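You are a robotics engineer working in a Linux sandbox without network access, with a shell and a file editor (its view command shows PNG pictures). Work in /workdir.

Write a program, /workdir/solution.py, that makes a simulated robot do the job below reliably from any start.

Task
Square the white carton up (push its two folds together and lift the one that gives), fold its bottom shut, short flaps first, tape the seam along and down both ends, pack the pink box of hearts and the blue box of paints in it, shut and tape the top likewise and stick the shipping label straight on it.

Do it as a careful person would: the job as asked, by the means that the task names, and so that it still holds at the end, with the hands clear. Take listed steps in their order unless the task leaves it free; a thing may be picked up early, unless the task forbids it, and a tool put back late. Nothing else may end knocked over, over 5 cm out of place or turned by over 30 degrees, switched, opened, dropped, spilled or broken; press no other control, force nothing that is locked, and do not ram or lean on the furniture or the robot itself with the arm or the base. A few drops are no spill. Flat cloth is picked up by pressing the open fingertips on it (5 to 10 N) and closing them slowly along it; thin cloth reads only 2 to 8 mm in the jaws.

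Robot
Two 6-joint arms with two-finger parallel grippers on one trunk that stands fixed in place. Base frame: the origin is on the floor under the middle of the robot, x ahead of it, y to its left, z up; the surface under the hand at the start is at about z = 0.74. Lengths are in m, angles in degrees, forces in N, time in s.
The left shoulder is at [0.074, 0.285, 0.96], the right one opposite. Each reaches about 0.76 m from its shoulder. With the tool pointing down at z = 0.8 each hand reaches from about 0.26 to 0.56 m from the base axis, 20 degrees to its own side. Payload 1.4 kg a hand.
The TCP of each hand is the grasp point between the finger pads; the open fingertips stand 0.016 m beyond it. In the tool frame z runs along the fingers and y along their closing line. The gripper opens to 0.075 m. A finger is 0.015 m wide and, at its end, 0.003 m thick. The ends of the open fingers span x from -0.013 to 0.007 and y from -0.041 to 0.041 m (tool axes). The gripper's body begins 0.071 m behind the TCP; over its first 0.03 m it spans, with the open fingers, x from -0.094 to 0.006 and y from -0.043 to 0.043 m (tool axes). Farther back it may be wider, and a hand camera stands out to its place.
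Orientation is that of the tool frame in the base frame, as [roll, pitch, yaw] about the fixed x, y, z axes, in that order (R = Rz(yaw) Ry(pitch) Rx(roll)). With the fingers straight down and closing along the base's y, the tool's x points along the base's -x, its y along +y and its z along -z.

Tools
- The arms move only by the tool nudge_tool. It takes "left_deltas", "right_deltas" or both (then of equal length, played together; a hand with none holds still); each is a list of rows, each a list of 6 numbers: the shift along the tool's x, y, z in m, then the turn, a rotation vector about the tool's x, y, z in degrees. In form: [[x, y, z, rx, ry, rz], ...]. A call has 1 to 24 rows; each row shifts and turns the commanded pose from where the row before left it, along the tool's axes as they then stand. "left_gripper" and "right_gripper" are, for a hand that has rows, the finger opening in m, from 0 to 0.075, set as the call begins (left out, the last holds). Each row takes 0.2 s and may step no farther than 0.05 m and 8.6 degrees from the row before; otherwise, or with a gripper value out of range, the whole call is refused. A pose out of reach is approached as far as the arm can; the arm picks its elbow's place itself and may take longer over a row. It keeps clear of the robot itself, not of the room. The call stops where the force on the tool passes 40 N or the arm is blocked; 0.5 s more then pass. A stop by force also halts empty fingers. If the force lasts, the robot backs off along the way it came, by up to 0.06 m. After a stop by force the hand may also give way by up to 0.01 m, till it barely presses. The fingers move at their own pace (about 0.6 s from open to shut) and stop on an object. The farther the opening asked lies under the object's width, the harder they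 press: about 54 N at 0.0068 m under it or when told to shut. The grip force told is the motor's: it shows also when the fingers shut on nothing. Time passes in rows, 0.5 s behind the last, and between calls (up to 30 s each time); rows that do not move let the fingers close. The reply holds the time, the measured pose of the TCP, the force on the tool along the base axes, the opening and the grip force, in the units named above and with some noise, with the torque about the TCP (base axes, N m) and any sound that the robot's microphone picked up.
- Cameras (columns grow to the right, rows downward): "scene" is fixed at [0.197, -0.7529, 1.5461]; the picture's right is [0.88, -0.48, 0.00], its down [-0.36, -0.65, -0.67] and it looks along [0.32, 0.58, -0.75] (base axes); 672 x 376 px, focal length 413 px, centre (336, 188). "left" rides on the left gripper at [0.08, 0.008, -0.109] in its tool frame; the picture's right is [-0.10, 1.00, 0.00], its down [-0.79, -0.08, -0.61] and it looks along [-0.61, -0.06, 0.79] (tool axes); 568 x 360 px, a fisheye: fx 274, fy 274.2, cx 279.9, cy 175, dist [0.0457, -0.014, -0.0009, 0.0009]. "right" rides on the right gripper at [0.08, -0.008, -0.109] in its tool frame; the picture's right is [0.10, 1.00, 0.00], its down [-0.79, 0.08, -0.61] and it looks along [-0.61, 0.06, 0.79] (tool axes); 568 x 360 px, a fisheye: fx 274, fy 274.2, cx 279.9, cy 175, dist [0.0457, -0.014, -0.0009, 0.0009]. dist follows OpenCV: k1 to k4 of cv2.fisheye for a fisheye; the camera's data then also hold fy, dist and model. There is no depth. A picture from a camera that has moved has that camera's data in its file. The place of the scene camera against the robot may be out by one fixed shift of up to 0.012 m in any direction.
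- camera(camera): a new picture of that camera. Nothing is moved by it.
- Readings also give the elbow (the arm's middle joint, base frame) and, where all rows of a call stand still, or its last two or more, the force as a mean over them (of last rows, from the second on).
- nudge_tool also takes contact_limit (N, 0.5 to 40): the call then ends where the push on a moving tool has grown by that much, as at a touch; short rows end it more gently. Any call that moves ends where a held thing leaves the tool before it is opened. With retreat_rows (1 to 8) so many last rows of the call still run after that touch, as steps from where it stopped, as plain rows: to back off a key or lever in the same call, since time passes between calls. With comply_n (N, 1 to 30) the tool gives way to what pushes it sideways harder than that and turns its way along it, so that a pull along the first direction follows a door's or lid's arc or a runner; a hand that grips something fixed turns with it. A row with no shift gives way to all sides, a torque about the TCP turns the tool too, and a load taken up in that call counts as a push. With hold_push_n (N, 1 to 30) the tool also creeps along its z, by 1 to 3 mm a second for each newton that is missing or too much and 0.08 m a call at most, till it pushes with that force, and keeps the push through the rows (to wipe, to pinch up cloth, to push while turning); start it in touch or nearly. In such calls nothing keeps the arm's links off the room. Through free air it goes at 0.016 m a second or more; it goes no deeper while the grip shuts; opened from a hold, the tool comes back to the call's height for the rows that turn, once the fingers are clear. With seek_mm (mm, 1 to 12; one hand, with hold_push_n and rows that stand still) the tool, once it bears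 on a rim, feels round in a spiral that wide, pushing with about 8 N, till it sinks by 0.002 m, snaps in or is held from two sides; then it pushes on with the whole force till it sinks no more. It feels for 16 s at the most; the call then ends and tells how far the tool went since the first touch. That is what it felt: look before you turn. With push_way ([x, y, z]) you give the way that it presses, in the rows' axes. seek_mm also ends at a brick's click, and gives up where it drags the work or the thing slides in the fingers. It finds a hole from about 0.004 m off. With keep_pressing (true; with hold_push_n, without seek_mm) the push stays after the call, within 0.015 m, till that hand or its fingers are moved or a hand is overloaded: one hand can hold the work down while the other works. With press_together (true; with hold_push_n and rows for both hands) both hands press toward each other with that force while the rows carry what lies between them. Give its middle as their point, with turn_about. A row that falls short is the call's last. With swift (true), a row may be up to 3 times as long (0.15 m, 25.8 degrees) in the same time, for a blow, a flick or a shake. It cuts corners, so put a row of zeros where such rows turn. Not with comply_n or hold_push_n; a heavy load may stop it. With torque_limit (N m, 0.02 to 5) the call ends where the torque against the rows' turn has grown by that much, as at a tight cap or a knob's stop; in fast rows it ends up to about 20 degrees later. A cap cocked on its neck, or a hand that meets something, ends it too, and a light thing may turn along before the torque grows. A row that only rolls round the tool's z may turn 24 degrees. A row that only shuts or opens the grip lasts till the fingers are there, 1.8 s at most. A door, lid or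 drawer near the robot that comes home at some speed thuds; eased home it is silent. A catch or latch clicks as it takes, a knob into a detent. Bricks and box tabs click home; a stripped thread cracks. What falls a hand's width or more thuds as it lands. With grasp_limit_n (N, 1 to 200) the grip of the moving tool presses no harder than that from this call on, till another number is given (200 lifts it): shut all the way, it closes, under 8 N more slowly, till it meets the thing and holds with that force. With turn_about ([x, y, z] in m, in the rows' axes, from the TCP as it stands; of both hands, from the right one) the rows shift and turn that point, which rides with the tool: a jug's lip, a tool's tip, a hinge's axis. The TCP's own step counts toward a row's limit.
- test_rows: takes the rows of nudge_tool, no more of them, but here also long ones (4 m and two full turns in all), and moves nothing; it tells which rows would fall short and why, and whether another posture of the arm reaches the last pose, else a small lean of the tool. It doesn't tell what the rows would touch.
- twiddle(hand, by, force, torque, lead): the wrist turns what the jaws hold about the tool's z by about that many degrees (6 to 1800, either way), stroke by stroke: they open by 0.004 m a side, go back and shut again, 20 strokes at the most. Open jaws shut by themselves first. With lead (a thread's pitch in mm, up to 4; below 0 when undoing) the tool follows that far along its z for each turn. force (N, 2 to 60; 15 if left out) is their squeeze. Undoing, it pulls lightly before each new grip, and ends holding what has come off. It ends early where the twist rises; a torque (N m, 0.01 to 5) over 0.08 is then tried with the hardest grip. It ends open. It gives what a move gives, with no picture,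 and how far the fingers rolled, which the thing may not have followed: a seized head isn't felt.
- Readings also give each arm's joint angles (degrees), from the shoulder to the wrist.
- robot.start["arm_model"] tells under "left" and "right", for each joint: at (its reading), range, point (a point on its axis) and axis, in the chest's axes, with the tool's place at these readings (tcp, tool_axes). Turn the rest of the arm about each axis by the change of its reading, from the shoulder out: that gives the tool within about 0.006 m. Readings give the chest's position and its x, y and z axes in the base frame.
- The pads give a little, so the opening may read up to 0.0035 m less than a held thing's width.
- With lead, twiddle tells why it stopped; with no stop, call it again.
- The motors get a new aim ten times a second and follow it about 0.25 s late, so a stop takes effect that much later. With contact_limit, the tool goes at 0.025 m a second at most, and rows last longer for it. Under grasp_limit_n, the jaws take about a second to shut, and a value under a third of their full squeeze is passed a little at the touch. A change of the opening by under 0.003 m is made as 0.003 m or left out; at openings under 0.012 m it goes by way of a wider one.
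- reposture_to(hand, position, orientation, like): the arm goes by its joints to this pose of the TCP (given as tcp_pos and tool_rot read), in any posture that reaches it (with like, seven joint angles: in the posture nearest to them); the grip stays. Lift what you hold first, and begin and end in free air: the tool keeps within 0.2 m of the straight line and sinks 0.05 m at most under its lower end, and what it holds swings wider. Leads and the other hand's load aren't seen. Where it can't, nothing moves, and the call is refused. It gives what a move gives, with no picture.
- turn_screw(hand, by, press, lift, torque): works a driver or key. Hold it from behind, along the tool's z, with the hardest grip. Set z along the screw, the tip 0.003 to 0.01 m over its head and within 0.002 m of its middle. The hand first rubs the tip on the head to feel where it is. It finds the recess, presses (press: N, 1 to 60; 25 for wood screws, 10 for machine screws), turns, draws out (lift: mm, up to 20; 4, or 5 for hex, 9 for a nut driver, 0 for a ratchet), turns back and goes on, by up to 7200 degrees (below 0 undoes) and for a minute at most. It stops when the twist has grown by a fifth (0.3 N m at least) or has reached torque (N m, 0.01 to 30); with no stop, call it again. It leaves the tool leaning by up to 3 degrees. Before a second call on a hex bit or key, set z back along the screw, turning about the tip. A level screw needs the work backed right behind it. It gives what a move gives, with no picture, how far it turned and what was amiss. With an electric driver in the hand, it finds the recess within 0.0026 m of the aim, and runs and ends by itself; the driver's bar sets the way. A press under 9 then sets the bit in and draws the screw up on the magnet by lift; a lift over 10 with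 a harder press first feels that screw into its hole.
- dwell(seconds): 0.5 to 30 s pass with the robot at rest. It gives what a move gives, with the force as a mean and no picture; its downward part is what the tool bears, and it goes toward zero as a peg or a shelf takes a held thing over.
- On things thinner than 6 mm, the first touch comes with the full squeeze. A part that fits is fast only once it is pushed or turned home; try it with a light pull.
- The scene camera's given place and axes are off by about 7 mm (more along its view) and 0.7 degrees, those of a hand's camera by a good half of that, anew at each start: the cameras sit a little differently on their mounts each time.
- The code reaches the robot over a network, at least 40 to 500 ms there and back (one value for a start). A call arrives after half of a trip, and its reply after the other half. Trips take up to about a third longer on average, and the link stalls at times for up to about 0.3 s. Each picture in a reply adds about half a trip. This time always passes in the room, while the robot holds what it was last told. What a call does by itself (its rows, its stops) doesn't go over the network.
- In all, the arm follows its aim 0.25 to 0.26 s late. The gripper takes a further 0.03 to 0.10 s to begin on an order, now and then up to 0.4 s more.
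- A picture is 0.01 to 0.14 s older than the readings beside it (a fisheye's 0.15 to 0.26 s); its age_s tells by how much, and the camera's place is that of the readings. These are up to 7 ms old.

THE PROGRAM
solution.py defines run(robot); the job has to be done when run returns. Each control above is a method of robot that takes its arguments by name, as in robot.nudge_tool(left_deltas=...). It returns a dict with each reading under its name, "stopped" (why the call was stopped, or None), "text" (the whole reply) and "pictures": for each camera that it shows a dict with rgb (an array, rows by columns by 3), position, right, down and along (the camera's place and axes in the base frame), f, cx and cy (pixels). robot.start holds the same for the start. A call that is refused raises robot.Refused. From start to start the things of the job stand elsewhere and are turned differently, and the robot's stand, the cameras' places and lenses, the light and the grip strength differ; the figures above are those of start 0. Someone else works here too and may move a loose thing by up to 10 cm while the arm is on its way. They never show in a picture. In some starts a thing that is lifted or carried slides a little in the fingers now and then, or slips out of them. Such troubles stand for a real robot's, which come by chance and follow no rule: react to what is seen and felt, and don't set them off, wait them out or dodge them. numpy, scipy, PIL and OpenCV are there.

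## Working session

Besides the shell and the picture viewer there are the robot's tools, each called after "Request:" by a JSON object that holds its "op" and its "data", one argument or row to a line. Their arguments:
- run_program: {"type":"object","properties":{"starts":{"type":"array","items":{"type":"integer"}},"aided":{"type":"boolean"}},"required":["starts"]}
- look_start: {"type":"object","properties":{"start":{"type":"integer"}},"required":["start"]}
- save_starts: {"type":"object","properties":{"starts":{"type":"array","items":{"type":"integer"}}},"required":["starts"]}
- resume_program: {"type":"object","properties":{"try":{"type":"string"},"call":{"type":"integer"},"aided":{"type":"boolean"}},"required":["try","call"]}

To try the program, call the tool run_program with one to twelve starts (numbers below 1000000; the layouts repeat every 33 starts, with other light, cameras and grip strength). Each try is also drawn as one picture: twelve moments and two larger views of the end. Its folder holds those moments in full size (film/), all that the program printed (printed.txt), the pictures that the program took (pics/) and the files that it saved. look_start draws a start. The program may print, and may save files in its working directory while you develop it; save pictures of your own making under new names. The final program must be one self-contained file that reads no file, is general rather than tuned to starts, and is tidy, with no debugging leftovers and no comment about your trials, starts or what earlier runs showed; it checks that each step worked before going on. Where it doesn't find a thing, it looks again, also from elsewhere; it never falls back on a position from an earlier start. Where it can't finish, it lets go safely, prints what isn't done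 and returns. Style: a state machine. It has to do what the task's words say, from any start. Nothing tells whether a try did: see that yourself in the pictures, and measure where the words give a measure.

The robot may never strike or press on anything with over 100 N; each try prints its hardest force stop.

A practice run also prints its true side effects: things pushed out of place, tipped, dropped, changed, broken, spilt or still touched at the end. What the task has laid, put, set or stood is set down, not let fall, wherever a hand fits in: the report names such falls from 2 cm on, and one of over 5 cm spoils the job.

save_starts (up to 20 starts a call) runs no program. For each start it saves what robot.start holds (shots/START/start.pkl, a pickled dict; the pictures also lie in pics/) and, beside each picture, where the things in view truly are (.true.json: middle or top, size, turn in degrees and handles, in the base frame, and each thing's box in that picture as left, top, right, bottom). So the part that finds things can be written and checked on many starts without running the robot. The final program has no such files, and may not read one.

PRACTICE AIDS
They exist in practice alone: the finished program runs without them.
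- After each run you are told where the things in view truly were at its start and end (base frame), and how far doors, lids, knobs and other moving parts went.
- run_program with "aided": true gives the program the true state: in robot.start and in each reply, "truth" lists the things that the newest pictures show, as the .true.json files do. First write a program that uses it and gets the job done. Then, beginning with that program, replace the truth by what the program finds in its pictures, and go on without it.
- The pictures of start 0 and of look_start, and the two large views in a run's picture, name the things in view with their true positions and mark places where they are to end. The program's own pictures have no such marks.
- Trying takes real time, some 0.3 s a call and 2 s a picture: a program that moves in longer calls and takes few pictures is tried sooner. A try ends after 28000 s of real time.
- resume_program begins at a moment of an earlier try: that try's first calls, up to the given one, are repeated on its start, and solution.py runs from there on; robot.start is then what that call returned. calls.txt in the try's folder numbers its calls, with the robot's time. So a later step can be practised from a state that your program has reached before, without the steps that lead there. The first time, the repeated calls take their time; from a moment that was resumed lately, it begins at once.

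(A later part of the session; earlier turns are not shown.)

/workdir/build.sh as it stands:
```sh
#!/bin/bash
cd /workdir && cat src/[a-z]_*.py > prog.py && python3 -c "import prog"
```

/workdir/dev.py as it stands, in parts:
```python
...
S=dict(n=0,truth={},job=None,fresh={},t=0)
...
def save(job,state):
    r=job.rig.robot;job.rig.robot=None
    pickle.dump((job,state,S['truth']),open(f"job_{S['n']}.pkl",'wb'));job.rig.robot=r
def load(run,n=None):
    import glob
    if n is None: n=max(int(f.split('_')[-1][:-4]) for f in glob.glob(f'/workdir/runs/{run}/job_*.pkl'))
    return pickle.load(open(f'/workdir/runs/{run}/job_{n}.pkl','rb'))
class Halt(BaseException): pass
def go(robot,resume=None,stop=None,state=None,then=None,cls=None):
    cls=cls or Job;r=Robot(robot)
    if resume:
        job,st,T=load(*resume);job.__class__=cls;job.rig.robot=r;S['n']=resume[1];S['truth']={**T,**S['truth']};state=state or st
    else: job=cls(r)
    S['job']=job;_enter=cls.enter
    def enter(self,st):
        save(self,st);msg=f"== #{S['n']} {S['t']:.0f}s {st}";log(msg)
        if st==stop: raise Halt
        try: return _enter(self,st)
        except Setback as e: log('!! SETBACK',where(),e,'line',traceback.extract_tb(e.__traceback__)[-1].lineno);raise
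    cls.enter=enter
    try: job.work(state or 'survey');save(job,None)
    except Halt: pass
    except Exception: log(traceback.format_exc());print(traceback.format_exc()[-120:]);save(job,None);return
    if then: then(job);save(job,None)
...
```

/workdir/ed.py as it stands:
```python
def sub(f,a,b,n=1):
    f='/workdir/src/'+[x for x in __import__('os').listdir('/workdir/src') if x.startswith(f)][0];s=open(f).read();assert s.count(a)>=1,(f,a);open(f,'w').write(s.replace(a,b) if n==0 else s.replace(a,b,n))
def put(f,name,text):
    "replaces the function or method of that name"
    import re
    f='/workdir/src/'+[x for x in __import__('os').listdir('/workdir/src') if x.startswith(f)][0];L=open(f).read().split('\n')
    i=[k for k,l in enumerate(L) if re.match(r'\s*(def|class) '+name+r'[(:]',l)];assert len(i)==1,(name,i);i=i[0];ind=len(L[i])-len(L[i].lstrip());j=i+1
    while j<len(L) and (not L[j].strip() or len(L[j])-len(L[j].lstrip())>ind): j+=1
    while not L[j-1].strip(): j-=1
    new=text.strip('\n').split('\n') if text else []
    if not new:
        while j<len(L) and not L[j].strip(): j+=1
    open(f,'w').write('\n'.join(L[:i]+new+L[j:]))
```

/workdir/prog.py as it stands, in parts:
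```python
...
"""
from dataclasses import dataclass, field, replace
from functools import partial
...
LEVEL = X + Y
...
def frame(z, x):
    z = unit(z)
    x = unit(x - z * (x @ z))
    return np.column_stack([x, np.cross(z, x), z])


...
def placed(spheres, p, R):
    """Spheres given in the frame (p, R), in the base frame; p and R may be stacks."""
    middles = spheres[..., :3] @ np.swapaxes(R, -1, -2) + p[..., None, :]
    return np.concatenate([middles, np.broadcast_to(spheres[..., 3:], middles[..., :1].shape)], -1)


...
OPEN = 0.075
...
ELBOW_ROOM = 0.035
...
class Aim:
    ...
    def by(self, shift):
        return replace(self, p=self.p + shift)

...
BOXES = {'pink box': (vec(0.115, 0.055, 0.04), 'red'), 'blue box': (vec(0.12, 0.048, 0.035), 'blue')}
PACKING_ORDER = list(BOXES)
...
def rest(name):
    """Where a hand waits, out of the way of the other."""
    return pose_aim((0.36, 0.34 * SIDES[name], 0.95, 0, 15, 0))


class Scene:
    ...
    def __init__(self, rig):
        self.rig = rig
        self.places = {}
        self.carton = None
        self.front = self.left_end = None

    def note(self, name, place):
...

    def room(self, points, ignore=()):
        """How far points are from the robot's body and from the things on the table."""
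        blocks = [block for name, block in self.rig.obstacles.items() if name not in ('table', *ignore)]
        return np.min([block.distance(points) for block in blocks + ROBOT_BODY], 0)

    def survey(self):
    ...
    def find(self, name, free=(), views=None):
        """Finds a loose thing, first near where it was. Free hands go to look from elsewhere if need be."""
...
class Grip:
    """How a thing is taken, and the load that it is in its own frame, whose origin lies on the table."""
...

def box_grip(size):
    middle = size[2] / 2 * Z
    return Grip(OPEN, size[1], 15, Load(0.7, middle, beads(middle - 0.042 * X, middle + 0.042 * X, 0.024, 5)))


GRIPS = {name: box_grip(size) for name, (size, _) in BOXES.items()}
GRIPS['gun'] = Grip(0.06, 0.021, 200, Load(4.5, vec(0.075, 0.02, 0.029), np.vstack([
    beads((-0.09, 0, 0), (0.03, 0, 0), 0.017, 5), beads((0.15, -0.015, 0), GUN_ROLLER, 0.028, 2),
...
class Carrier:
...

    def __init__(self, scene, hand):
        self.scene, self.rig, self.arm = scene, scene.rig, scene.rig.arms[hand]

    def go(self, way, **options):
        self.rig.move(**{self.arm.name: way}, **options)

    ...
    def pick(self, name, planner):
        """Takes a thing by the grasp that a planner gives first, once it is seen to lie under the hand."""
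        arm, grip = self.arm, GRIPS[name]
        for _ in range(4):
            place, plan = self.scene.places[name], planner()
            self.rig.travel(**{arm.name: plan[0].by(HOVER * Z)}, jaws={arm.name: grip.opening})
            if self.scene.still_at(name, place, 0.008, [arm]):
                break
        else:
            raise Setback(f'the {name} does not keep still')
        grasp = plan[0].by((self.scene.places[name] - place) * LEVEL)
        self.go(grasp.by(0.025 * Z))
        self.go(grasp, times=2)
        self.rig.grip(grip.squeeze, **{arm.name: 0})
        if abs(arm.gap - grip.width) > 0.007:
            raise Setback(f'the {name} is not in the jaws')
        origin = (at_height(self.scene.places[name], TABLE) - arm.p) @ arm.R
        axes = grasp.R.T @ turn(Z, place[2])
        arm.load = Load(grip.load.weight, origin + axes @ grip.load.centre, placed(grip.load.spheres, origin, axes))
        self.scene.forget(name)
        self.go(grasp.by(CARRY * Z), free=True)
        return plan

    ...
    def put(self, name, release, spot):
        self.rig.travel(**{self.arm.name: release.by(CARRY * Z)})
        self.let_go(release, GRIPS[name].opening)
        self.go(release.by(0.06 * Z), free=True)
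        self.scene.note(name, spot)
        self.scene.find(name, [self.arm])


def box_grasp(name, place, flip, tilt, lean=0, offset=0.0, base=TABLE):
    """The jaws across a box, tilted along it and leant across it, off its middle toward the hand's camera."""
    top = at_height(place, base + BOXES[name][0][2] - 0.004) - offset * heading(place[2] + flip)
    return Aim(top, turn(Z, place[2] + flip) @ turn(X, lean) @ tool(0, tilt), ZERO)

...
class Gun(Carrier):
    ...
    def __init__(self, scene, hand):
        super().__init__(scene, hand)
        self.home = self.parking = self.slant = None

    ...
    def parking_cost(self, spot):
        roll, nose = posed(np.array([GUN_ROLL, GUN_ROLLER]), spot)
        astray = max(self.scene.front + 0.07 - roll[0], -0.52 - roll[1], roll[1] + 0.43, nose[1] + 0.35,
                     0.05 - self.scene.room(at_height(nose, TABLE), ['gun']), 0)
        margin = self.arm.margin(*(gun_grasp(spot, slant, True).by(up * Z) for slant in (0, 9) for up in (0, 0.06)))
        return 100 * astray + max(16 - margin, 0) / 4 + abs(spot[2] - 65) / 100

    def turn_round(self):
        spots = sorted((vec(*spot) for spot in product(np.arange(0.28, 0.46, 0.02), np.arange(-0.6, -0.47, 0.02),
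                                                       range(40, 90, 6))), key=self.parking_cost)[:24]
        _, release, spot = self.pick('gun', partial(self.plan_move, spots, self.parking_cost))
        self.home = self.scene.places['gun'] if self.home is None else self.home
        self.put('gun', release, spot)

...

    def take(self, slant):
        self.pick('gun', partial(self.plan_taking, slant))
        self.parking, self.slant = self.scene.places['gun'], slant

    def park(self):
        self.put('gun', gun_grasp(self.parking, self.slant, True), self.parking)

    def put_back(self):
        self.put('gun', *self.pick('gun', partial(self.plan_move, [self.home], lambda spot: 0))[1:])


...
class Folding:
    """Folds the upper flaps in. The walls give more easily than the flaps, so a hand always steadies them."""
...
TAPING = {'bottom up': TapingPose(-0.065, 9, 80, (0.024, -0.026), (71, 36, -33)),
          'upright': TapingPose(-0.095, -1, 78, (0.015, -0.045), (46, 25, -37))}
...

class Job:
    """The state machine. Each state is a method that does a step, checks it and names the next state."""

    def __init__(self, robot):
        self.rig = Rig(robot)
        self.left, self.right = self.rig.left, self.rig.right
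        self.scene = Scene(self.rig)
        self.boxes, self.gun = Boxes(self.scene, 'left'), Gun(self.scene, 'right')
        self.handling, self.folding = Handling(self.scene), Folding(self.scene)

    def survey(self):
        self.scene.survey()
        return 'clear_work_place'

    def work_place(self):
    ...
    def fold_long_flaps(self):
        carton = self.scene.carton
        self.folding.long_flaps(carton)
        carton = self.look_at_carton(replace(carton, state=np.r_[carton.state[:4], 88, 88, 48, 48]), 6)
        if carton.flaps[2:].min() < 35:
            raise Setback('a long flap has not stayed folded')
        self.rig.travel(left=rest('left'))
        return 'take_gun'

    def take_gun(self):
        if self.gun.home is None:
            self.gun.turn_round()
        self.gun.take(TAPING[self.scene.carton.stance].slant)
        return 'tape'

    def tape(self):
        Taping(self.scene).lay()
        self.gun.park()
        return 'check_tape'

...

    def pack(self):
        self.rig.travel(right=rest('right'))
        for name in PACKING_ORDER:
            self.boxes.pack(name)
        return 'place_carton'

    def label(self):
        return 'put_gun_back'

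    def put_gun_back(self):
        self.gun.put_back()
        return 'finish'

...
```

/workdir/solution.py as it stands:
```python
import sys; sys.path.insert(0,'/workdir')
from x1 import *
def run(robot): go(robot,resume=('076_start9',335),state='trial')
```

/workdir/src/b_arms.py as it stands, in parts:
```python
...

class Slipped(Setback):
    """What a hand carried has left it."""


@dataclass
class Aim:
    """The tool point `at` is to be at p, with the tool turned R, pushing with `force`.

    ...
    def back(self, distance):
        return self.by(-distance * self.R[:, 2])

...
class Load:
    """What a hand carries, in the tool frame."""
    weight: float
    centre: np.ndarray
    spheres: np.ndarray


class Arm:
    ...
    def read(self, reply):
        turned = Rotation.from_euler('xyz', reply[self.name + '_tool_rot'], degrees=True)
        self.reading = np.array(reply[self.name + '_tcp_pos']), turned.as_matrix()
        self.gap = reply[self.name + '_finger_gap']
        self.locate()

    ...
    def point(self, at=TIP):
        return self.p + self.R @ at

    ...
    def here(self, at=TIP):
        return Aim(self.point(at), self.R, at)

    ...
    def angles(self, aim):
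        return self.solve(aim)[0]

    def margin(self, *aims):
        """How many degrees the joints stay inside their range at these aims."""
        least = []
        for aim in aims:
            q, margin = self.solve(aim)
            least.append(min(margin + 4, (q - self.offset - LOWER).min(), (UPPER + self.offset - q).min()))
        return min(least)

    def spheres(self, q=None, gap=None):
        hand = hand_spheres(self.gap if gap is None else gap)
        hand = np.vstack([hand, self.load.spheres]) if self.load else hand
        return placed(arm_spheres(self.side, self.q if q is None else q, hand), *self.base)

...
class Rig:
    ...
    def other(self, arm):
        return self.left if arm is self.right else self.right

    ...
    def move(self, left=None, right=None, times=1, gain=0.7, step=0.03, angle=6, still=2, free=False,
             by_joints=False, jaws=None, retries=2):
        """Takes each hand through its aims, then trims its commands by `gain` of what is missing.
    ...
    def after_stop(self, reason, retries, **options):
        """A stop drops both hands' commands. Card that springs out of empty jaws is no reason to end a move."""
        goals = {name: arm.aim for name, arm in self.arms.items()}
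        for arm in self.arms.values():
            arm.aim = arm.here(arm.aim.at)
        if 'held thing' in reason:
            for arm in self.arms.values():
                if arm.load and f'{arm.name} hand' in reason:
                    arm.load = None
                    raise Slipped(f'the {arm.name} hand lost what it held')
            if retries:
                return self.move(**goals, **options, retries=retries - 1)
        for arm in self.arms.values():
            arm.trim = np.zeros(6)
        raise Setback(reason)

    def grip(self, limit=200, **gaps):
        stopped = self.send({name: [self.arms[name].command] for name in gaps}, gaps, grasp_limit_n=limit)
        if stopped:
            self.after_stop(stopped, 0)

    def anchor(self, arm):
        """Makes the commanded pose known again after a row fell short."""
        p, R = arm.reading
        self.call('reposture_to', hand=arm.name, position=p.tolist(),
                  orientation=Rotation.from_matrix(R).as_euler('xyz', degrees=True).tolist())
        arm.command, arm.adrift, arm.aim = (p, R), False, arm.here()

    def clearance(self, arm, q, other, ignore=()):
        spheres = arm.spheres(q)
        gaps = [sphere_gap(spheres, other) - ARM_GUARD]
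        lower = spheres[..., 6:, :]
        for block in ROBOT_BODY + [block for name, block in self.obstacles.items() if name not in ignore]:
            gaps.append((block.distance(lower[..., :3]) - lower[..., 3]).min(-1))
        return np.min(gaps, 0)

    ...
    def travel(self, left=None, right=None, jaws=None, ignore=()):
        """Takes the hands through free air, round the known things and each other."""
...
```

```bash
cd /workdir && python3 - <<'E'
from ed import *
sub('b','''class Slipped(Setback):
    """What a hand carried has left it."""
''','''class Slipped(Setback):
    """What a hand carried has left it, above a known point."""

    def __init__(self, name, point):
        super().__init__(f'the {name} slipped out of the hand')
        self.name, self.point = name, point
''')
sub('b','''    """What a hand carries, in the tool frame."""
''','''    """What a hand carries, in the tool frame."""
    name: str
''')
sub('b','''                    arm.load = None
                    raise Slipped(f'the {arm.name} hand lost what it held')''','''                    arm.load, lost = None, arm.load
                    raise Slipped(lost.name, arm.point(lost.centre))''')
sub('b','''    def anchor(self, arm):''','''    def back_off(self, arm):
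        """Draws a hand back from whatever it may touch; empty jaws let go first."""
        arm.aim, arm.trim = arm.here(), np.zeros(6)
        if arm.adrift:
            self.anchor(arm)
        if not arm.load and arm.gap < 0.02:
            self.move(**{arm.name: arm.aim}, jaws={arm.name: 0.025}, free=True, still=4)
        if self.clearance(arm, arm.q, self.other(arm).spheres()) < ELBOW_ROOM:
            ways = [arm.aim.back(back).by(up * Z) for back, up in product((0, 0.03, 0.06), (0.02, 0.04, 0.07))]
            ways = [aim for aim in ways if arm.margin(aim) > 2]
            if ways:
                room = self.clearance(arm, np.array([arm.angles(aim) for aim in ways]), self.other(arm).spheres())
                self.move(**{arm.name: ways[np.argmax(room)]}, free=True)

    def anchor(self, arm):''')
sub('h','''def box_grip(size):
    middle = size[2] / 2 * Z
    return Grip(OPEN, size[1], 15, Load(0.7,''','''def box_grip(name, size):
    middle = size[2] / 2 * Z
    return Grip(OPEN, size[1], 15, Load(name, 0.7,''')
sub('h',"box_grip(size) for","box_grip(name, size) for")
sub('h',"Load(4.5,","Load('gun', 4.5,")
sub('h',"arm.load = Load(grip.load.weight, origin + axes @ grip.load.centre, placed(grip.load.spheres, origin, axes))",
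"arm.load = replace(grip.load, centre=origin + axes @ grip.load.centre, spheres=placed(grip.load.spheres, origin, axes))\n        self.taken = name, grasp, self.scene.places[name]")
sub('h',"""scene.rig.arms[hand]
""","""scene.rig.arms[hand]
        self.taken = None
""")
sub('h','''        self.scene.find(name, [self.arm])
''','''        self.scene.find(name, [self.arm])

    def put_down(self):
        """Sets what the hand holds down where it was taken."""
        if self.arm.load:
            self.put(*self.taken)
''')
sub('h',"self.home = self.parking = self.slant = None","self.home = None")
put('h','take','''
    def take(self, slant):
        self.pick('gun', partial(self.plan_taking, slant))
''')
put('h','park','')
sub('h','''        _, release, spot = self.pick('gun', partial(self.plan_move, spots, self.parking_cost))
        self.home = self.scene.places['gun'] if self.home is None else self.home
        self.put('gun', release, spot)''','''        self.put('gun', *self.pick('gun', partial(self.plan_move, spots, self.parking_cost))[1:])

    def lies_handy(self):
        return self.parking_cost(self.scene.places['gun']) < 3''')
sub('h','''    def __init__(self, scene, hand):
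        super().__init__(scene, hand)
        self.home = None

''','')
sub('h',"""    def put_back(self):
        self.put('gun', *self.pick('gun', partial(self.plan_move, [self.home], lambda spot: 0))[1:])""","""    def put_back(self, home):
        self.put('gun', *self.pick('gun', partial(self.plan_move, [home], lambda spot: 0))[1:])""")
sub('z','self.gun.park()','self.gun.put_down()')
sub('z',"self.gun.put_back()","self.gun.put_back(self.gun_home)")
sub('z',"""        self.scene.survey()
""","""        self.scene.survey()
        self.gun_home = self.scene.places['gun']
""")
sub('z',"""Folding(self.scene)
""","""Folding(self.scene)
        self.gun_home = self.failed = None
        self.packed = []
""")
put('z','take_gun','''
    def take_gun(self):
        if not self.gun.lies_handy():
            self.gun.turn_round()
            return 'take_gun'
        self.gun.take(TAPING[self.scene.carton.stance].slant)
        return 'tape'
''')
put('z','pack','''
    def pack(self):
        if len(self.packed) == len(PACKING_ORDER):
            return 'place_carton'
        name = PACKING_ORDER[len(self.packed)]
        self.rig.travel(right=rest('right'))
        self.boxes.pack(name)
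        self.packed.append(name)
        return 'pack'
''')
put('z','work','''
    def recover(self):
        """Takes the hands clear, looks where the loose things are now, and goes back to the step that failed."""
        for arm in self.rig.arms.values():
            self.rig.back_off(arm)
        for carrier in (self.boxes, self.gun):
            carrier.put_down()
        for name in self.scene.lost():
            self.scene.find(name, [self.left if name in BOXES else self.right])
        return AFTER_SETBACK.get(self.failed, self.failed)

    def work(self, state='survey'):
        visits = Counter()
        while state and visits[state] < 6:
            visits[state] += 1
            try:
                state = self.enter(state)
            except Setback as setback:
                print(f'{state}: {setback}')
                if isinstance(setback, Slipped):
                    self.scene.places[setback.name] = setback.point * LEVEL
                self.failed, state = self.failed if state == 'recover' else state, 'recover'
''')
sub('z','''class Job:''','''AFTER_SETBACK = {'tape': 'check_tape'}


class Job:''')
sub('g','''    def room(self''','''    def lost(self):
        """The things that have left a hand unseen."""
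        return [name for name in self.places if name not in self.rig.obstacles and name in GRIPS and name not in self.packed]

    def room(self''')
sub('g',"        self.carton = None\n","        self.carton = None\n        self.packed = []\n")
sub('z',"        self.packed = []\n","")
sub('z',"self.packed","self.scene.packed",0)
sub('a','from dataclasses','from collections import Counter\nfrom dataclasses')
s=open('dev.py').read()
s=s.replace("S['job']=job;_enter","""job.scene.__dict__.setdefault('packed',[]);job.__dict__.setdefault('gun_home',getattr(job.gun,'home',None))
    S['job']=job;_enter""")
s=s.replace("""extract_tb(e.__traceback__)[-1].lineno);raise""","""extract_tb(e.__traceback__)[-1].lineno);S['bad']=S.get('bad',0)+1;(S['bad']>most) and (save(self,None),halt());raise""").replace("cls=None):","cls=None,most=9):").replace("class Halt(BaseException): pass","class Halt(BaseException): pass\ndef halt(): raise Halt")
open('dev.py','w').write(s)
E
./build.sh && ./rs 076_start9 335 "stop='label',most=1"
```

```text
(no output)
```

Request:
{"op": "resume_program", "data": {
  "try": "076_start9",
  "call": 335,
  "aided": true
}}

```text
start 9: the program ran to its end; ended at 856 s after 128 calls; force stops 0; side effects: ro carton back is still touched; ro carton back top is still touched; picture: runs/081_start9/film.png
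truly, at the start (base frame, m): pink box of hearts middle [0.503, 0.27, 0.76], turned 41.0 degrees; white carton inside top [0.473, -0.012, 0.813], turned -112.0 degrees; blue box of paints middle [0.37, 0.251, 0.757], turned -12.0 degrees; shipping label middle [0.655, 0.244, 0.815], turned -65.0 degrees; white carton back bottom flap middle [0.381, -0.126, 0.751], turned to 0.0 degrees (shut 90.0, open 0.0); white carton right bottom flap middle [0.374, -0.155, 0.744], turned to -0.0 degrees (shut 90.0, open 0.0); white carton front bottom flap middle [0.434, 0.004, 0.742], turned to 0.0 degrees (shut 90.0, open 0.0); white carton left bottom flap middle [0.449, 0.03, 0.748], turned to 0.0 degrees (shut 90.0, open 0.0); white carton back wall middle [0.461, -0.158, 0.751], turned to 178.0 degrees (shut 90.0, open 0.0); white carton right wall middle [0.45, -0.187, 0.744], turned to 2.0 degrees (shut 90.0, open 0.0); white carton left wall middle [0.526, -0.001, 0.748], turned to 2.0 degrees (shut 90.0, open 0.0); white carton back top flap middle [0.541, -0.191, 0.751], turned to 0.0 degrees (shut 90.0, open 0.0); white carton right top flap middle [0.526, -0.217, 0.744], turned to -0.0 degrees (shut 90.0, open 0.0); white carton front top flap middle [0.594, -0.061, 0.742], turned to 0.0 degrees (shut 90.0, open 0.0); white carton left top flap middle [0.602, -0.032, 0.748], turned to 0.0 degrees (shut 90.0, open 0.0); label feeder middle [0.685, 0.258, 0.777], turned -65.0 degrees
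truly, at the end (base frame, m): white carton middle [0.338, -0.232, 0.791], turned -119.0 degrees; white carton inside top [0.269, -0.193, 0.76], turned -119.0 degrees; blue box of paints middle [0.32, -0.217, 0.808], turned -29.0 degrees; shipping label middle [0.655, 0.244, 0.815], turned -65.0 degrees; white carton back top flap middle [0.235, -0.177, 0.899], turned to 16.1 degrees (shut 90.0, open 0.0); white carton right top flap middle [0.251, -0.261, 0.855], turned to 82.1 degrees (shut 90.0, open 0.0); white carton back wall middle [0.213, -0.165, 0.817], turned to 90.9 degrees (shut 90.0, open 0.0); white carton left top flap middle [0.317, -0.145, 0.856], turned to 80.9 degrees (shut 90.0, open 0.0); white carton front top flap middle [0.344, -0.235, 0.877], turned to 14.1 degrees (shut 90.0, open 0.0); white carton right wall middle [0.226, -0.287, 0.804], turned to 89.1 degrees (shut 90.0, open 0.0); white carton right bottom flap middle [0.236, -0.252, 0.758], turned to 89.7 degrees (shut 90.0, open 0.0); white carton left wall middle [0.325, -0.109, 0.804], turned to 89.1 degrees (shut 90.0, open 0.0); red tape gun middle [0.398, -0.538, 0.769], turned 63.0 degrees
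truly, parts that move: white carton back bottom flap turns from 90 (shut) to 0 (open) degrees: 0 at the start, 0 to 90 on the way, 89.7 at the end; white carton right bottom flap turns from 90 (shut) to 0 (open) degrees: -0 at the start, -0 to 89.9 on the way, 89.7 at the end; white carton front bottom flap turns from 90 (shut) to 0 (open) degrees: 0 at the start, 0 to 90.2 on the way, 90.1 at the end; white carton left bottom flap turns from 90 (shut) to 0 (open) degrees: 0 at the start, 0 to 89.8 on the way, 89.7 at the end; white carton back wall turns from 90 (shut) to 0 (open) degrees: 178 at the start, 90.9 to 178 on the way, 90.9 at the end; white carton right wall turns from 90 (shut) to 0 (open) degrees: 2 at the start, 2 to 89.1 on the way, 89.1 at the end; white carton left wall turns from 90 (shut) to 0 (open) degrees: 2 at the start, 2 to 89.1 on the way, 89.1 at the end; white carton back top flap turns from 90 (shut) to 0 (open) degrees: 0 at the start, 0 to 49.9 on the way, 16.1 at the end
fold_long_flaps: stopped in row 6 (left hand): the arm was blocked; the commanded pose is now the measured one
```

```bash
cd /workdir; grep "^==\|^!!" runs/$(ls runs | tail -1)/log.txt; ./lt 432 600; cat runs/$(ls runs | tail -1)/printed.txt
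```

```text
== #335 0s pack
== #353 641s pack
== #374 689s pack
== #374 689s place_carton
== #391 723s place_carton
== #396 732s fold_short_flaps
== #418 766s fold_long_flaps
!! SETBACK  stopped in row 6 (left hand): the arm was blocked; the commanded pose is now the measured one line 511
== #430 798s recover
== #433 804s fold_long_flaps
!! SETBACK  a hand fell short of its way line 511
#432 back_off:530 r e[0 17 -40] 2d F[0 1 0] R1 g22 L48/17 Bt=24 Ft=20 Lt=85 Rt=86 |475 -112 788 y-95 t69 >> ['stopped in row 6 (right hand): the held thing left the tool; the commanded pose is now the measured on
#433 back_off:530 l e[0 0 -4] 1d F[0 0 0] R4 g23 r e[-1 1 -3] 0d F[0 -1 1] R2 g22 Bt=18 Ft=20 Lt=85 Rt=85 |458 -125 792 y-95
== #433 804s fold_long_flaps
#434 long_flaps:1855 l e[0 1 1] 0d F[0 0 0] R4 g50 r e[1 1 -1] 0d F[0 0 0] R3 g50 Bt=18 Ft=20 Lt=85 Rt=85 |458 -125 792 y-95
#435 long_flaps:1856 l e[1 -1 1] 0d F[0 0 0] R2 g50 r e[-2 -2 0] 0d F[1 2 -2] R3 g50 Bt=18 Ft=20 Lt=85 Rt=85 |458 -125 792 y-95
#436 long_flaps:1857 l e[-1 1 -1] 0d F[0 0 0] R1 g50 r e[-3 0 -2] 2d F[1 2 -2] R4 g50 Bt=18 Ft=20 Lt=85 Rt=85 |458 -125 792 y-95
#437 long_flaps:1858 l e[-8 5 -14] 3d F[1 -1 -1] R1 g50 r e[8 7 24] 4d F[5 4 -11] R16 g50 L44/7 Bt=38 Ft=20 Lt=84 Rt=87 |460 -132 792 y-100
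#438 long_flaps:1859 l e[-9 7 -40] 5d F[1 -1 -3] R3 g50 r e[4 4 25] 1d F[3 1 -11] R8 g50 Bt=35 Ft=20 Lt=84 Rt=86 |461 -133 793 y-101
#439 long_flaps:1860 l e[-10 9 -47] 5d F[1 -1 -1] R4 g22 r e[-8 6 30] 4d F[6 2 -14] R18 g35 L50/9 Bt=24 Ft=20 Lt=84 Rt=85 |469 -158 793 y-111
#440 long_flaps:1862 l e[-7 6 -37] 4d F[0 -1 0] R4 g22 r e[-10 5 26] 5d F[7 3 -16] R16 g34 L51/11 Bt=23 Ft=20 Lt=84 Rt=85 |469 -159 792 y-111
#441 long_flaps:1862 l e[-9 4 -33] 4d F[0 0 1] R4 g22 r e[-5 0 14] 3d F[3 1 -15] R12 g35 L41/11 Bt=33 Ft=20 Lt=83 Rt=86 |469 -159 792 y-111
#442 long_flaps:1862 l e[-10 4 -33] 4d F[0 0 1] R3 g22 r e[26 4 17] 14d F[-3 -4 -13] R16 g34 L60/12 Bt=33 Ft=20 Lt=83 Rt=86 |498 -160 792 y-116 t86
#443 long_flaps:1862 l e[-5 1 -25] 3d F[0 0 0] R1 g22 r e[39 4 30] 21d F[-11 -7 -18] R13 g35 L80/15 Bt=32 Ft=20 Lt=83 Rt=86 |500 -161 791 y-121 t76
#444 long_flaps:1864 l e[-11 9 -43] 5d F[0 0 0] R4 g30 Bt=32 Ft=19 Lt=83 Rt=86 |500 -161 790 y-121 t76
#445 long_flaps:1865 l e[5 -2 7] 2d F[0 0 0] R4 g50 Bt=32 Ft=19 Lt=83 Rt=86 |500 -161 790 y-121 t76
#446 long_flaps:1866 l e[0 1 -7] 1d F[0 0 0] R2 g75 Bt=32 Ft=19 Lt=83 Rt=86 |500 -161 790 y-121 t76
#447 long_flaps:1868 l e[5 5 -7] 1d F[0 -1 0] R5 g75 Bt=32 Ft=19 Lt=83 Rt=86 |500 -161 790 y-121 t75
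#448 long_flaps:1868 l e[9 9 -6] 3d F[-2 -2 -2] R4 g75 Bt=32 Ft=19 Lt=83 Rt=86 |500 -161 790 y-121 t75
#449 long_flaps:1868 l e[11 14 -2] 3d F[-2 -4 -5] R7 g75 Bt=32 Ft=19 Lt=83 Rt=86 |500 -162 790 y-121 t75
#450 long_flaps:1870 r e[25 4 32] 15d F[-8 -4 -7] R2 g36 Bt=26 Ft=18 Lt=83 Rt=85 |493 -169 791 y-123 t76
#451 long_flaps:1871 r e[21 10 14] 11d F[-8 -5 -3] R5 g36 Bt=26 Ft=17 Lt=82 Rt=85 |482 -222 793 y-126 t73
#452 press_flaps:1772 l e[-15 12 -15] 5d F[0 -2 -3] R2 g60 Bt=26 Ft=17 Lt=82 Rt=85 |482 -222 793 y-126 t73
#453 press_flaps:1772 l e[-22 16 -37] 8d F[0 0 -3] R1 g44 Bt=26 Ft=17 Lt=82 Rt=85 |481 -222 793 y-126 t73
#454 press_flaps:1773 l e[-41 37 -74] 13d F[0 -1 -5] R1 g44 Bt=26 Ft=17 Lt=82 Rt=85 |481 -222 793 y-126 t73
#455 press_flaps:1773 l e[-38 35 -72] 13d F[0 -1 -5] R4 g44 Bt=26 Ft=17 Lt=82 Rt=85 |481 -222 793 y-126 t73
#456 long_flaps:1874 l e[0 1 -3] 0d F[0 0 0] R2 g75 Bt=26 Ft=17 Lt=82 Rt=85 |481 -222 793 y-126 t73
#457 long_flaps:1875 l e[0 1 -1] 0d F[0 0 0] R2 g75 Bt=26 Ft=17 Lt=82 Rt=85 |481 -222 793 y-126 t73
   fit card slr s0.23 [435,-89,-77,91,88,88,49,48] +- [0.8,2.2,0.6,1.8]
   fit card slr s0.22 [435,-81,-72,94,67,84,45,71] +- [0.7,2.0,0.6,1.7]
   fit card slr s0.17 [405,-105,-91,90,64,86,41,57] +- [0.8,1.4,0.7,1.6]
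   fit card slr s0.21 [435,-77,-75,75,90,81,48,19] +- [1.0,4.2,0.8,3.9]
   fit card slr s0.19 [435,-68,-104,63,67,111,31,58] +- [0.8,2.0,0.6,1.2]
   fit card slr s0.28 [431,-105,-109,110,97,98,32,36] +- [0.8,1.1,0.4,1.3]
   fit card slr s0.17 [403,-87,-91,77,103,85,37,75] +- [0.8,2.2,0.9,2.1]
#461 look_again:1286 l e[2 1 -4] 1d F[-4 1 3] R2 g75 Bt=26 Ft=17 Lt=82 Rt=85 |481 -223 793 y-127 t73
   fit card slrl s0.20 [429,-109,-109,109,100,97,30,36] +- [0.8,1.2,0.4,1.4]
   fit card slrl s0.20 [419,-180,-100,66,96,110,47,36] +- [0.7,1.2,0.5,0.9]
   fit card slrl s0.12 [433,-34,-105,91,87,101,38,82] +- [0.9,3.2,0.4,2.9]
   fit card slrl s0.17 [390,-16,-125,56,92,87,62,50] +- [0.7,2.1,0.8,0.6]
   fit card slrl s0.15 [442,-22,-79,52,94,108,50,48] +- [0.9,2.1,0.8,1.6]
   fit card slrl s0.13 [431,-56,-75,77,69,73,62,79] +- [1.1,2.6,0.9,1.9]
   fit card slrl s0.11 [518,-37,-100,77,68,59,48,35] +- [0.9,2.4,0.5,1.6]
   fit card slrl s0.17 [506,-111,-110,68,85,90,22,66] +- [0.9,2.3,0.7,1.2]
   fit card slrl s0.11 [412,-59,-113,93,46,92,60,31] +- [1.3,4.2,0.6,3.9]
   fit card slrl s0.11 [375,-75,-113,80,101,82,11,71] +- [1.4,2.2,0.8,2.3]
   fit card slrl s0.18 [452,10,-105,67,49,125,23,50] +- [1.0,3.2,0.5,1.3]
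   fit card slrl s0.17 [403,-146,-69,102,47,89,57,94] +- [0.6,1.5,0.6,1.0]
   fit card slrl s0.12 [425,-66,-101,99,99,87,39,62] +- [0.7,2.4,0.5,2.0]
   fit card slrl s0.14 [429,-47,-79,67,111,85,35,47] +- [1.1,2.3,0.8,1.7]
   fit card slrl s0.16 [464,-136,-69,115,82,93,77,24] +- [0.7,1.6,0.6,0.9]
#463 look_again:1286 r e[-69 -26 -36] 25d F[0 1 0] R5 g75 L92/33 Bt=16 Ft=14 Lt=81 Rt=82 |338 -233 791 y-120 t79 >> ["right hand out of reach,approached as far as the arm can: row 6 (row 6: the arm would meet the
!! SETBACK  a hand fell short of its way line 511
fold_long_flaps: stopped in row 6 (left hand): the arm was blocked; the commanded pose is now the measured one
```

```bash
cd /workdir && ls && wc -l src/*.py && ./lt 418 431 081_start9
```

```text
__pycache__
a1.txt
a2.txt
body.py
build.sh
cam.py
ctl.py
dev.py
dry.py
dryrun.py
e1.py
ed.py
exp.py
fitbox.py
found.pkl
fr.pkl
freeba.py
geo.py
kin.py
lay.py
lg
lib.py
lp
lt
mkposes.py
mkposes2.py
mont.py
offl.py
ov.py
pics
plan.py
poses.pkl
pr
prog.py
reach.py
rs
runs
shots
show.py
solution.py
src
start0
steps.py
t1.py
t10.py
t11.py
t12.py
t13.py
t14.py
t2.py
t3.py
t4.py
t5.py
t6.py
t7.py
t8.py
t9.py
v
x1.py
   219 src/a_geometry.py
   413 src/b_arms.py
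   196 src/c_vision.py
   174 src/d_fitting.py
   127 src/e_things.py
    81 src/f_carton.py
   134 src/g_scene.py
   199 src/h_carrying.py
   216 src/i_opening.py
   219 src/j_closing.py
   174 src/z_job.py
  2152 total
   fit card slr s0.74 [433,-83,-94,89,52,55,-2,3] +- [0.4,0.8,0.2,0.7]
== #418 766s fold_long_flaps
#420 long_flaps:1855 r e[-3 0 -2] 0d F[0 0 1] R3 g50 Lt=54 Rt=54 |499 -81 792 y-93
#421 long_flaps:1855 l e[2 3 2] 1d F[1 -1 1] R4 g50 Lt=54 Rt=54 |499 -81 792 y-93
#422 long_flaps:1856 l e[0 -1 3] 0d F[0 0 0] R3 g50 r e[-2 0 -1] 0d F[0 0 0] R4 g50 Lt=54 Rt=54 |499 -81 792 y-93
#423 long_flaps:1857 l e[0 0 2] 0d F[1 0 0] R1 g50 r e[0 0 -1] 0d F[0 0 0] R4 g50 Lt=54 Rt=54 |499 -81 792 y-93
#424 long_flaps:1858 l e[1 -1 5] 2d F[0 0 -5] R6 g50 r e[-3 0 2] 1d F[2 1 -4] R5 g50 Lt=102 Rt=101 |499 -81 792 y-93
#425 long_flaps:1859 l e[0 -4 4] 1d F[0 2 -8] R8 g50 L56/6 r e[-2 1 1] 0d F[2 1 -8] R9 g50 Lt=103 Rt=103 |499 -81 792 y-93
#426 long_flaps:1860 l e[2 -2 5] 1d F[0 1 -9] R8 g22 L55/6 r e[0 0 1] 1d F[0 0 -6] R7 g22 Bt=5 Lt=103 Rt=103 |499 -81 792 y-93
#427 long_flaps:1862 l e[-2 -3 3] 2d F[1 0 -10] R9 g23 L56/6 r e[0 1 -1] 1d F[1 0 -8] R9 g23 Bt=10 Ft=12 Lt=103 Rt=103 |499 -81 792 y-93
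#428 long_flaps:1862 l e[2 1 2] 1d F[0 0 -10] R9 g20 L61/6 r e[0 3 -3] 1d F[1 -1 -7] R9 g22 Bt=24 Ft=28 Lt=102 Rt=102 |500 -77 792 y-91
#429 long_flaps:1862 l e[2 1 2] 1d F[0 1 -9] R9 g20 L66/7 r e[1 3 -3] 2d F[1 -3 -7] R11 g22 Bt=39 Ft=41 Lt=101 Rt=100 |500 -76 792 y-91
#430 long_flaps:1862 l e[3 -1 7] 2d F[-3 3 2] R2 g23 L88/10 r e[1 6 1] 4d F[1 1 1] R4 g22 Bt=50 Ft=52 Lt=96 Rt=98 |500 -76 792 y-91 >> ['stopped in row 6 (left hand): the arm was blocked; the commanded pose i
!! SETBACK  stopped in row 6 (left hand): the arm was blocked; the commanded pose is now the measured one line 511
== #430 798s recover
#431 back_off:530 l e[-4 1 -10] 3d F[2 -1 2] R1 g23 Bt=46 Ft=20 Lt=85 Rt=94 |497 -62 792 y-87 t89
```

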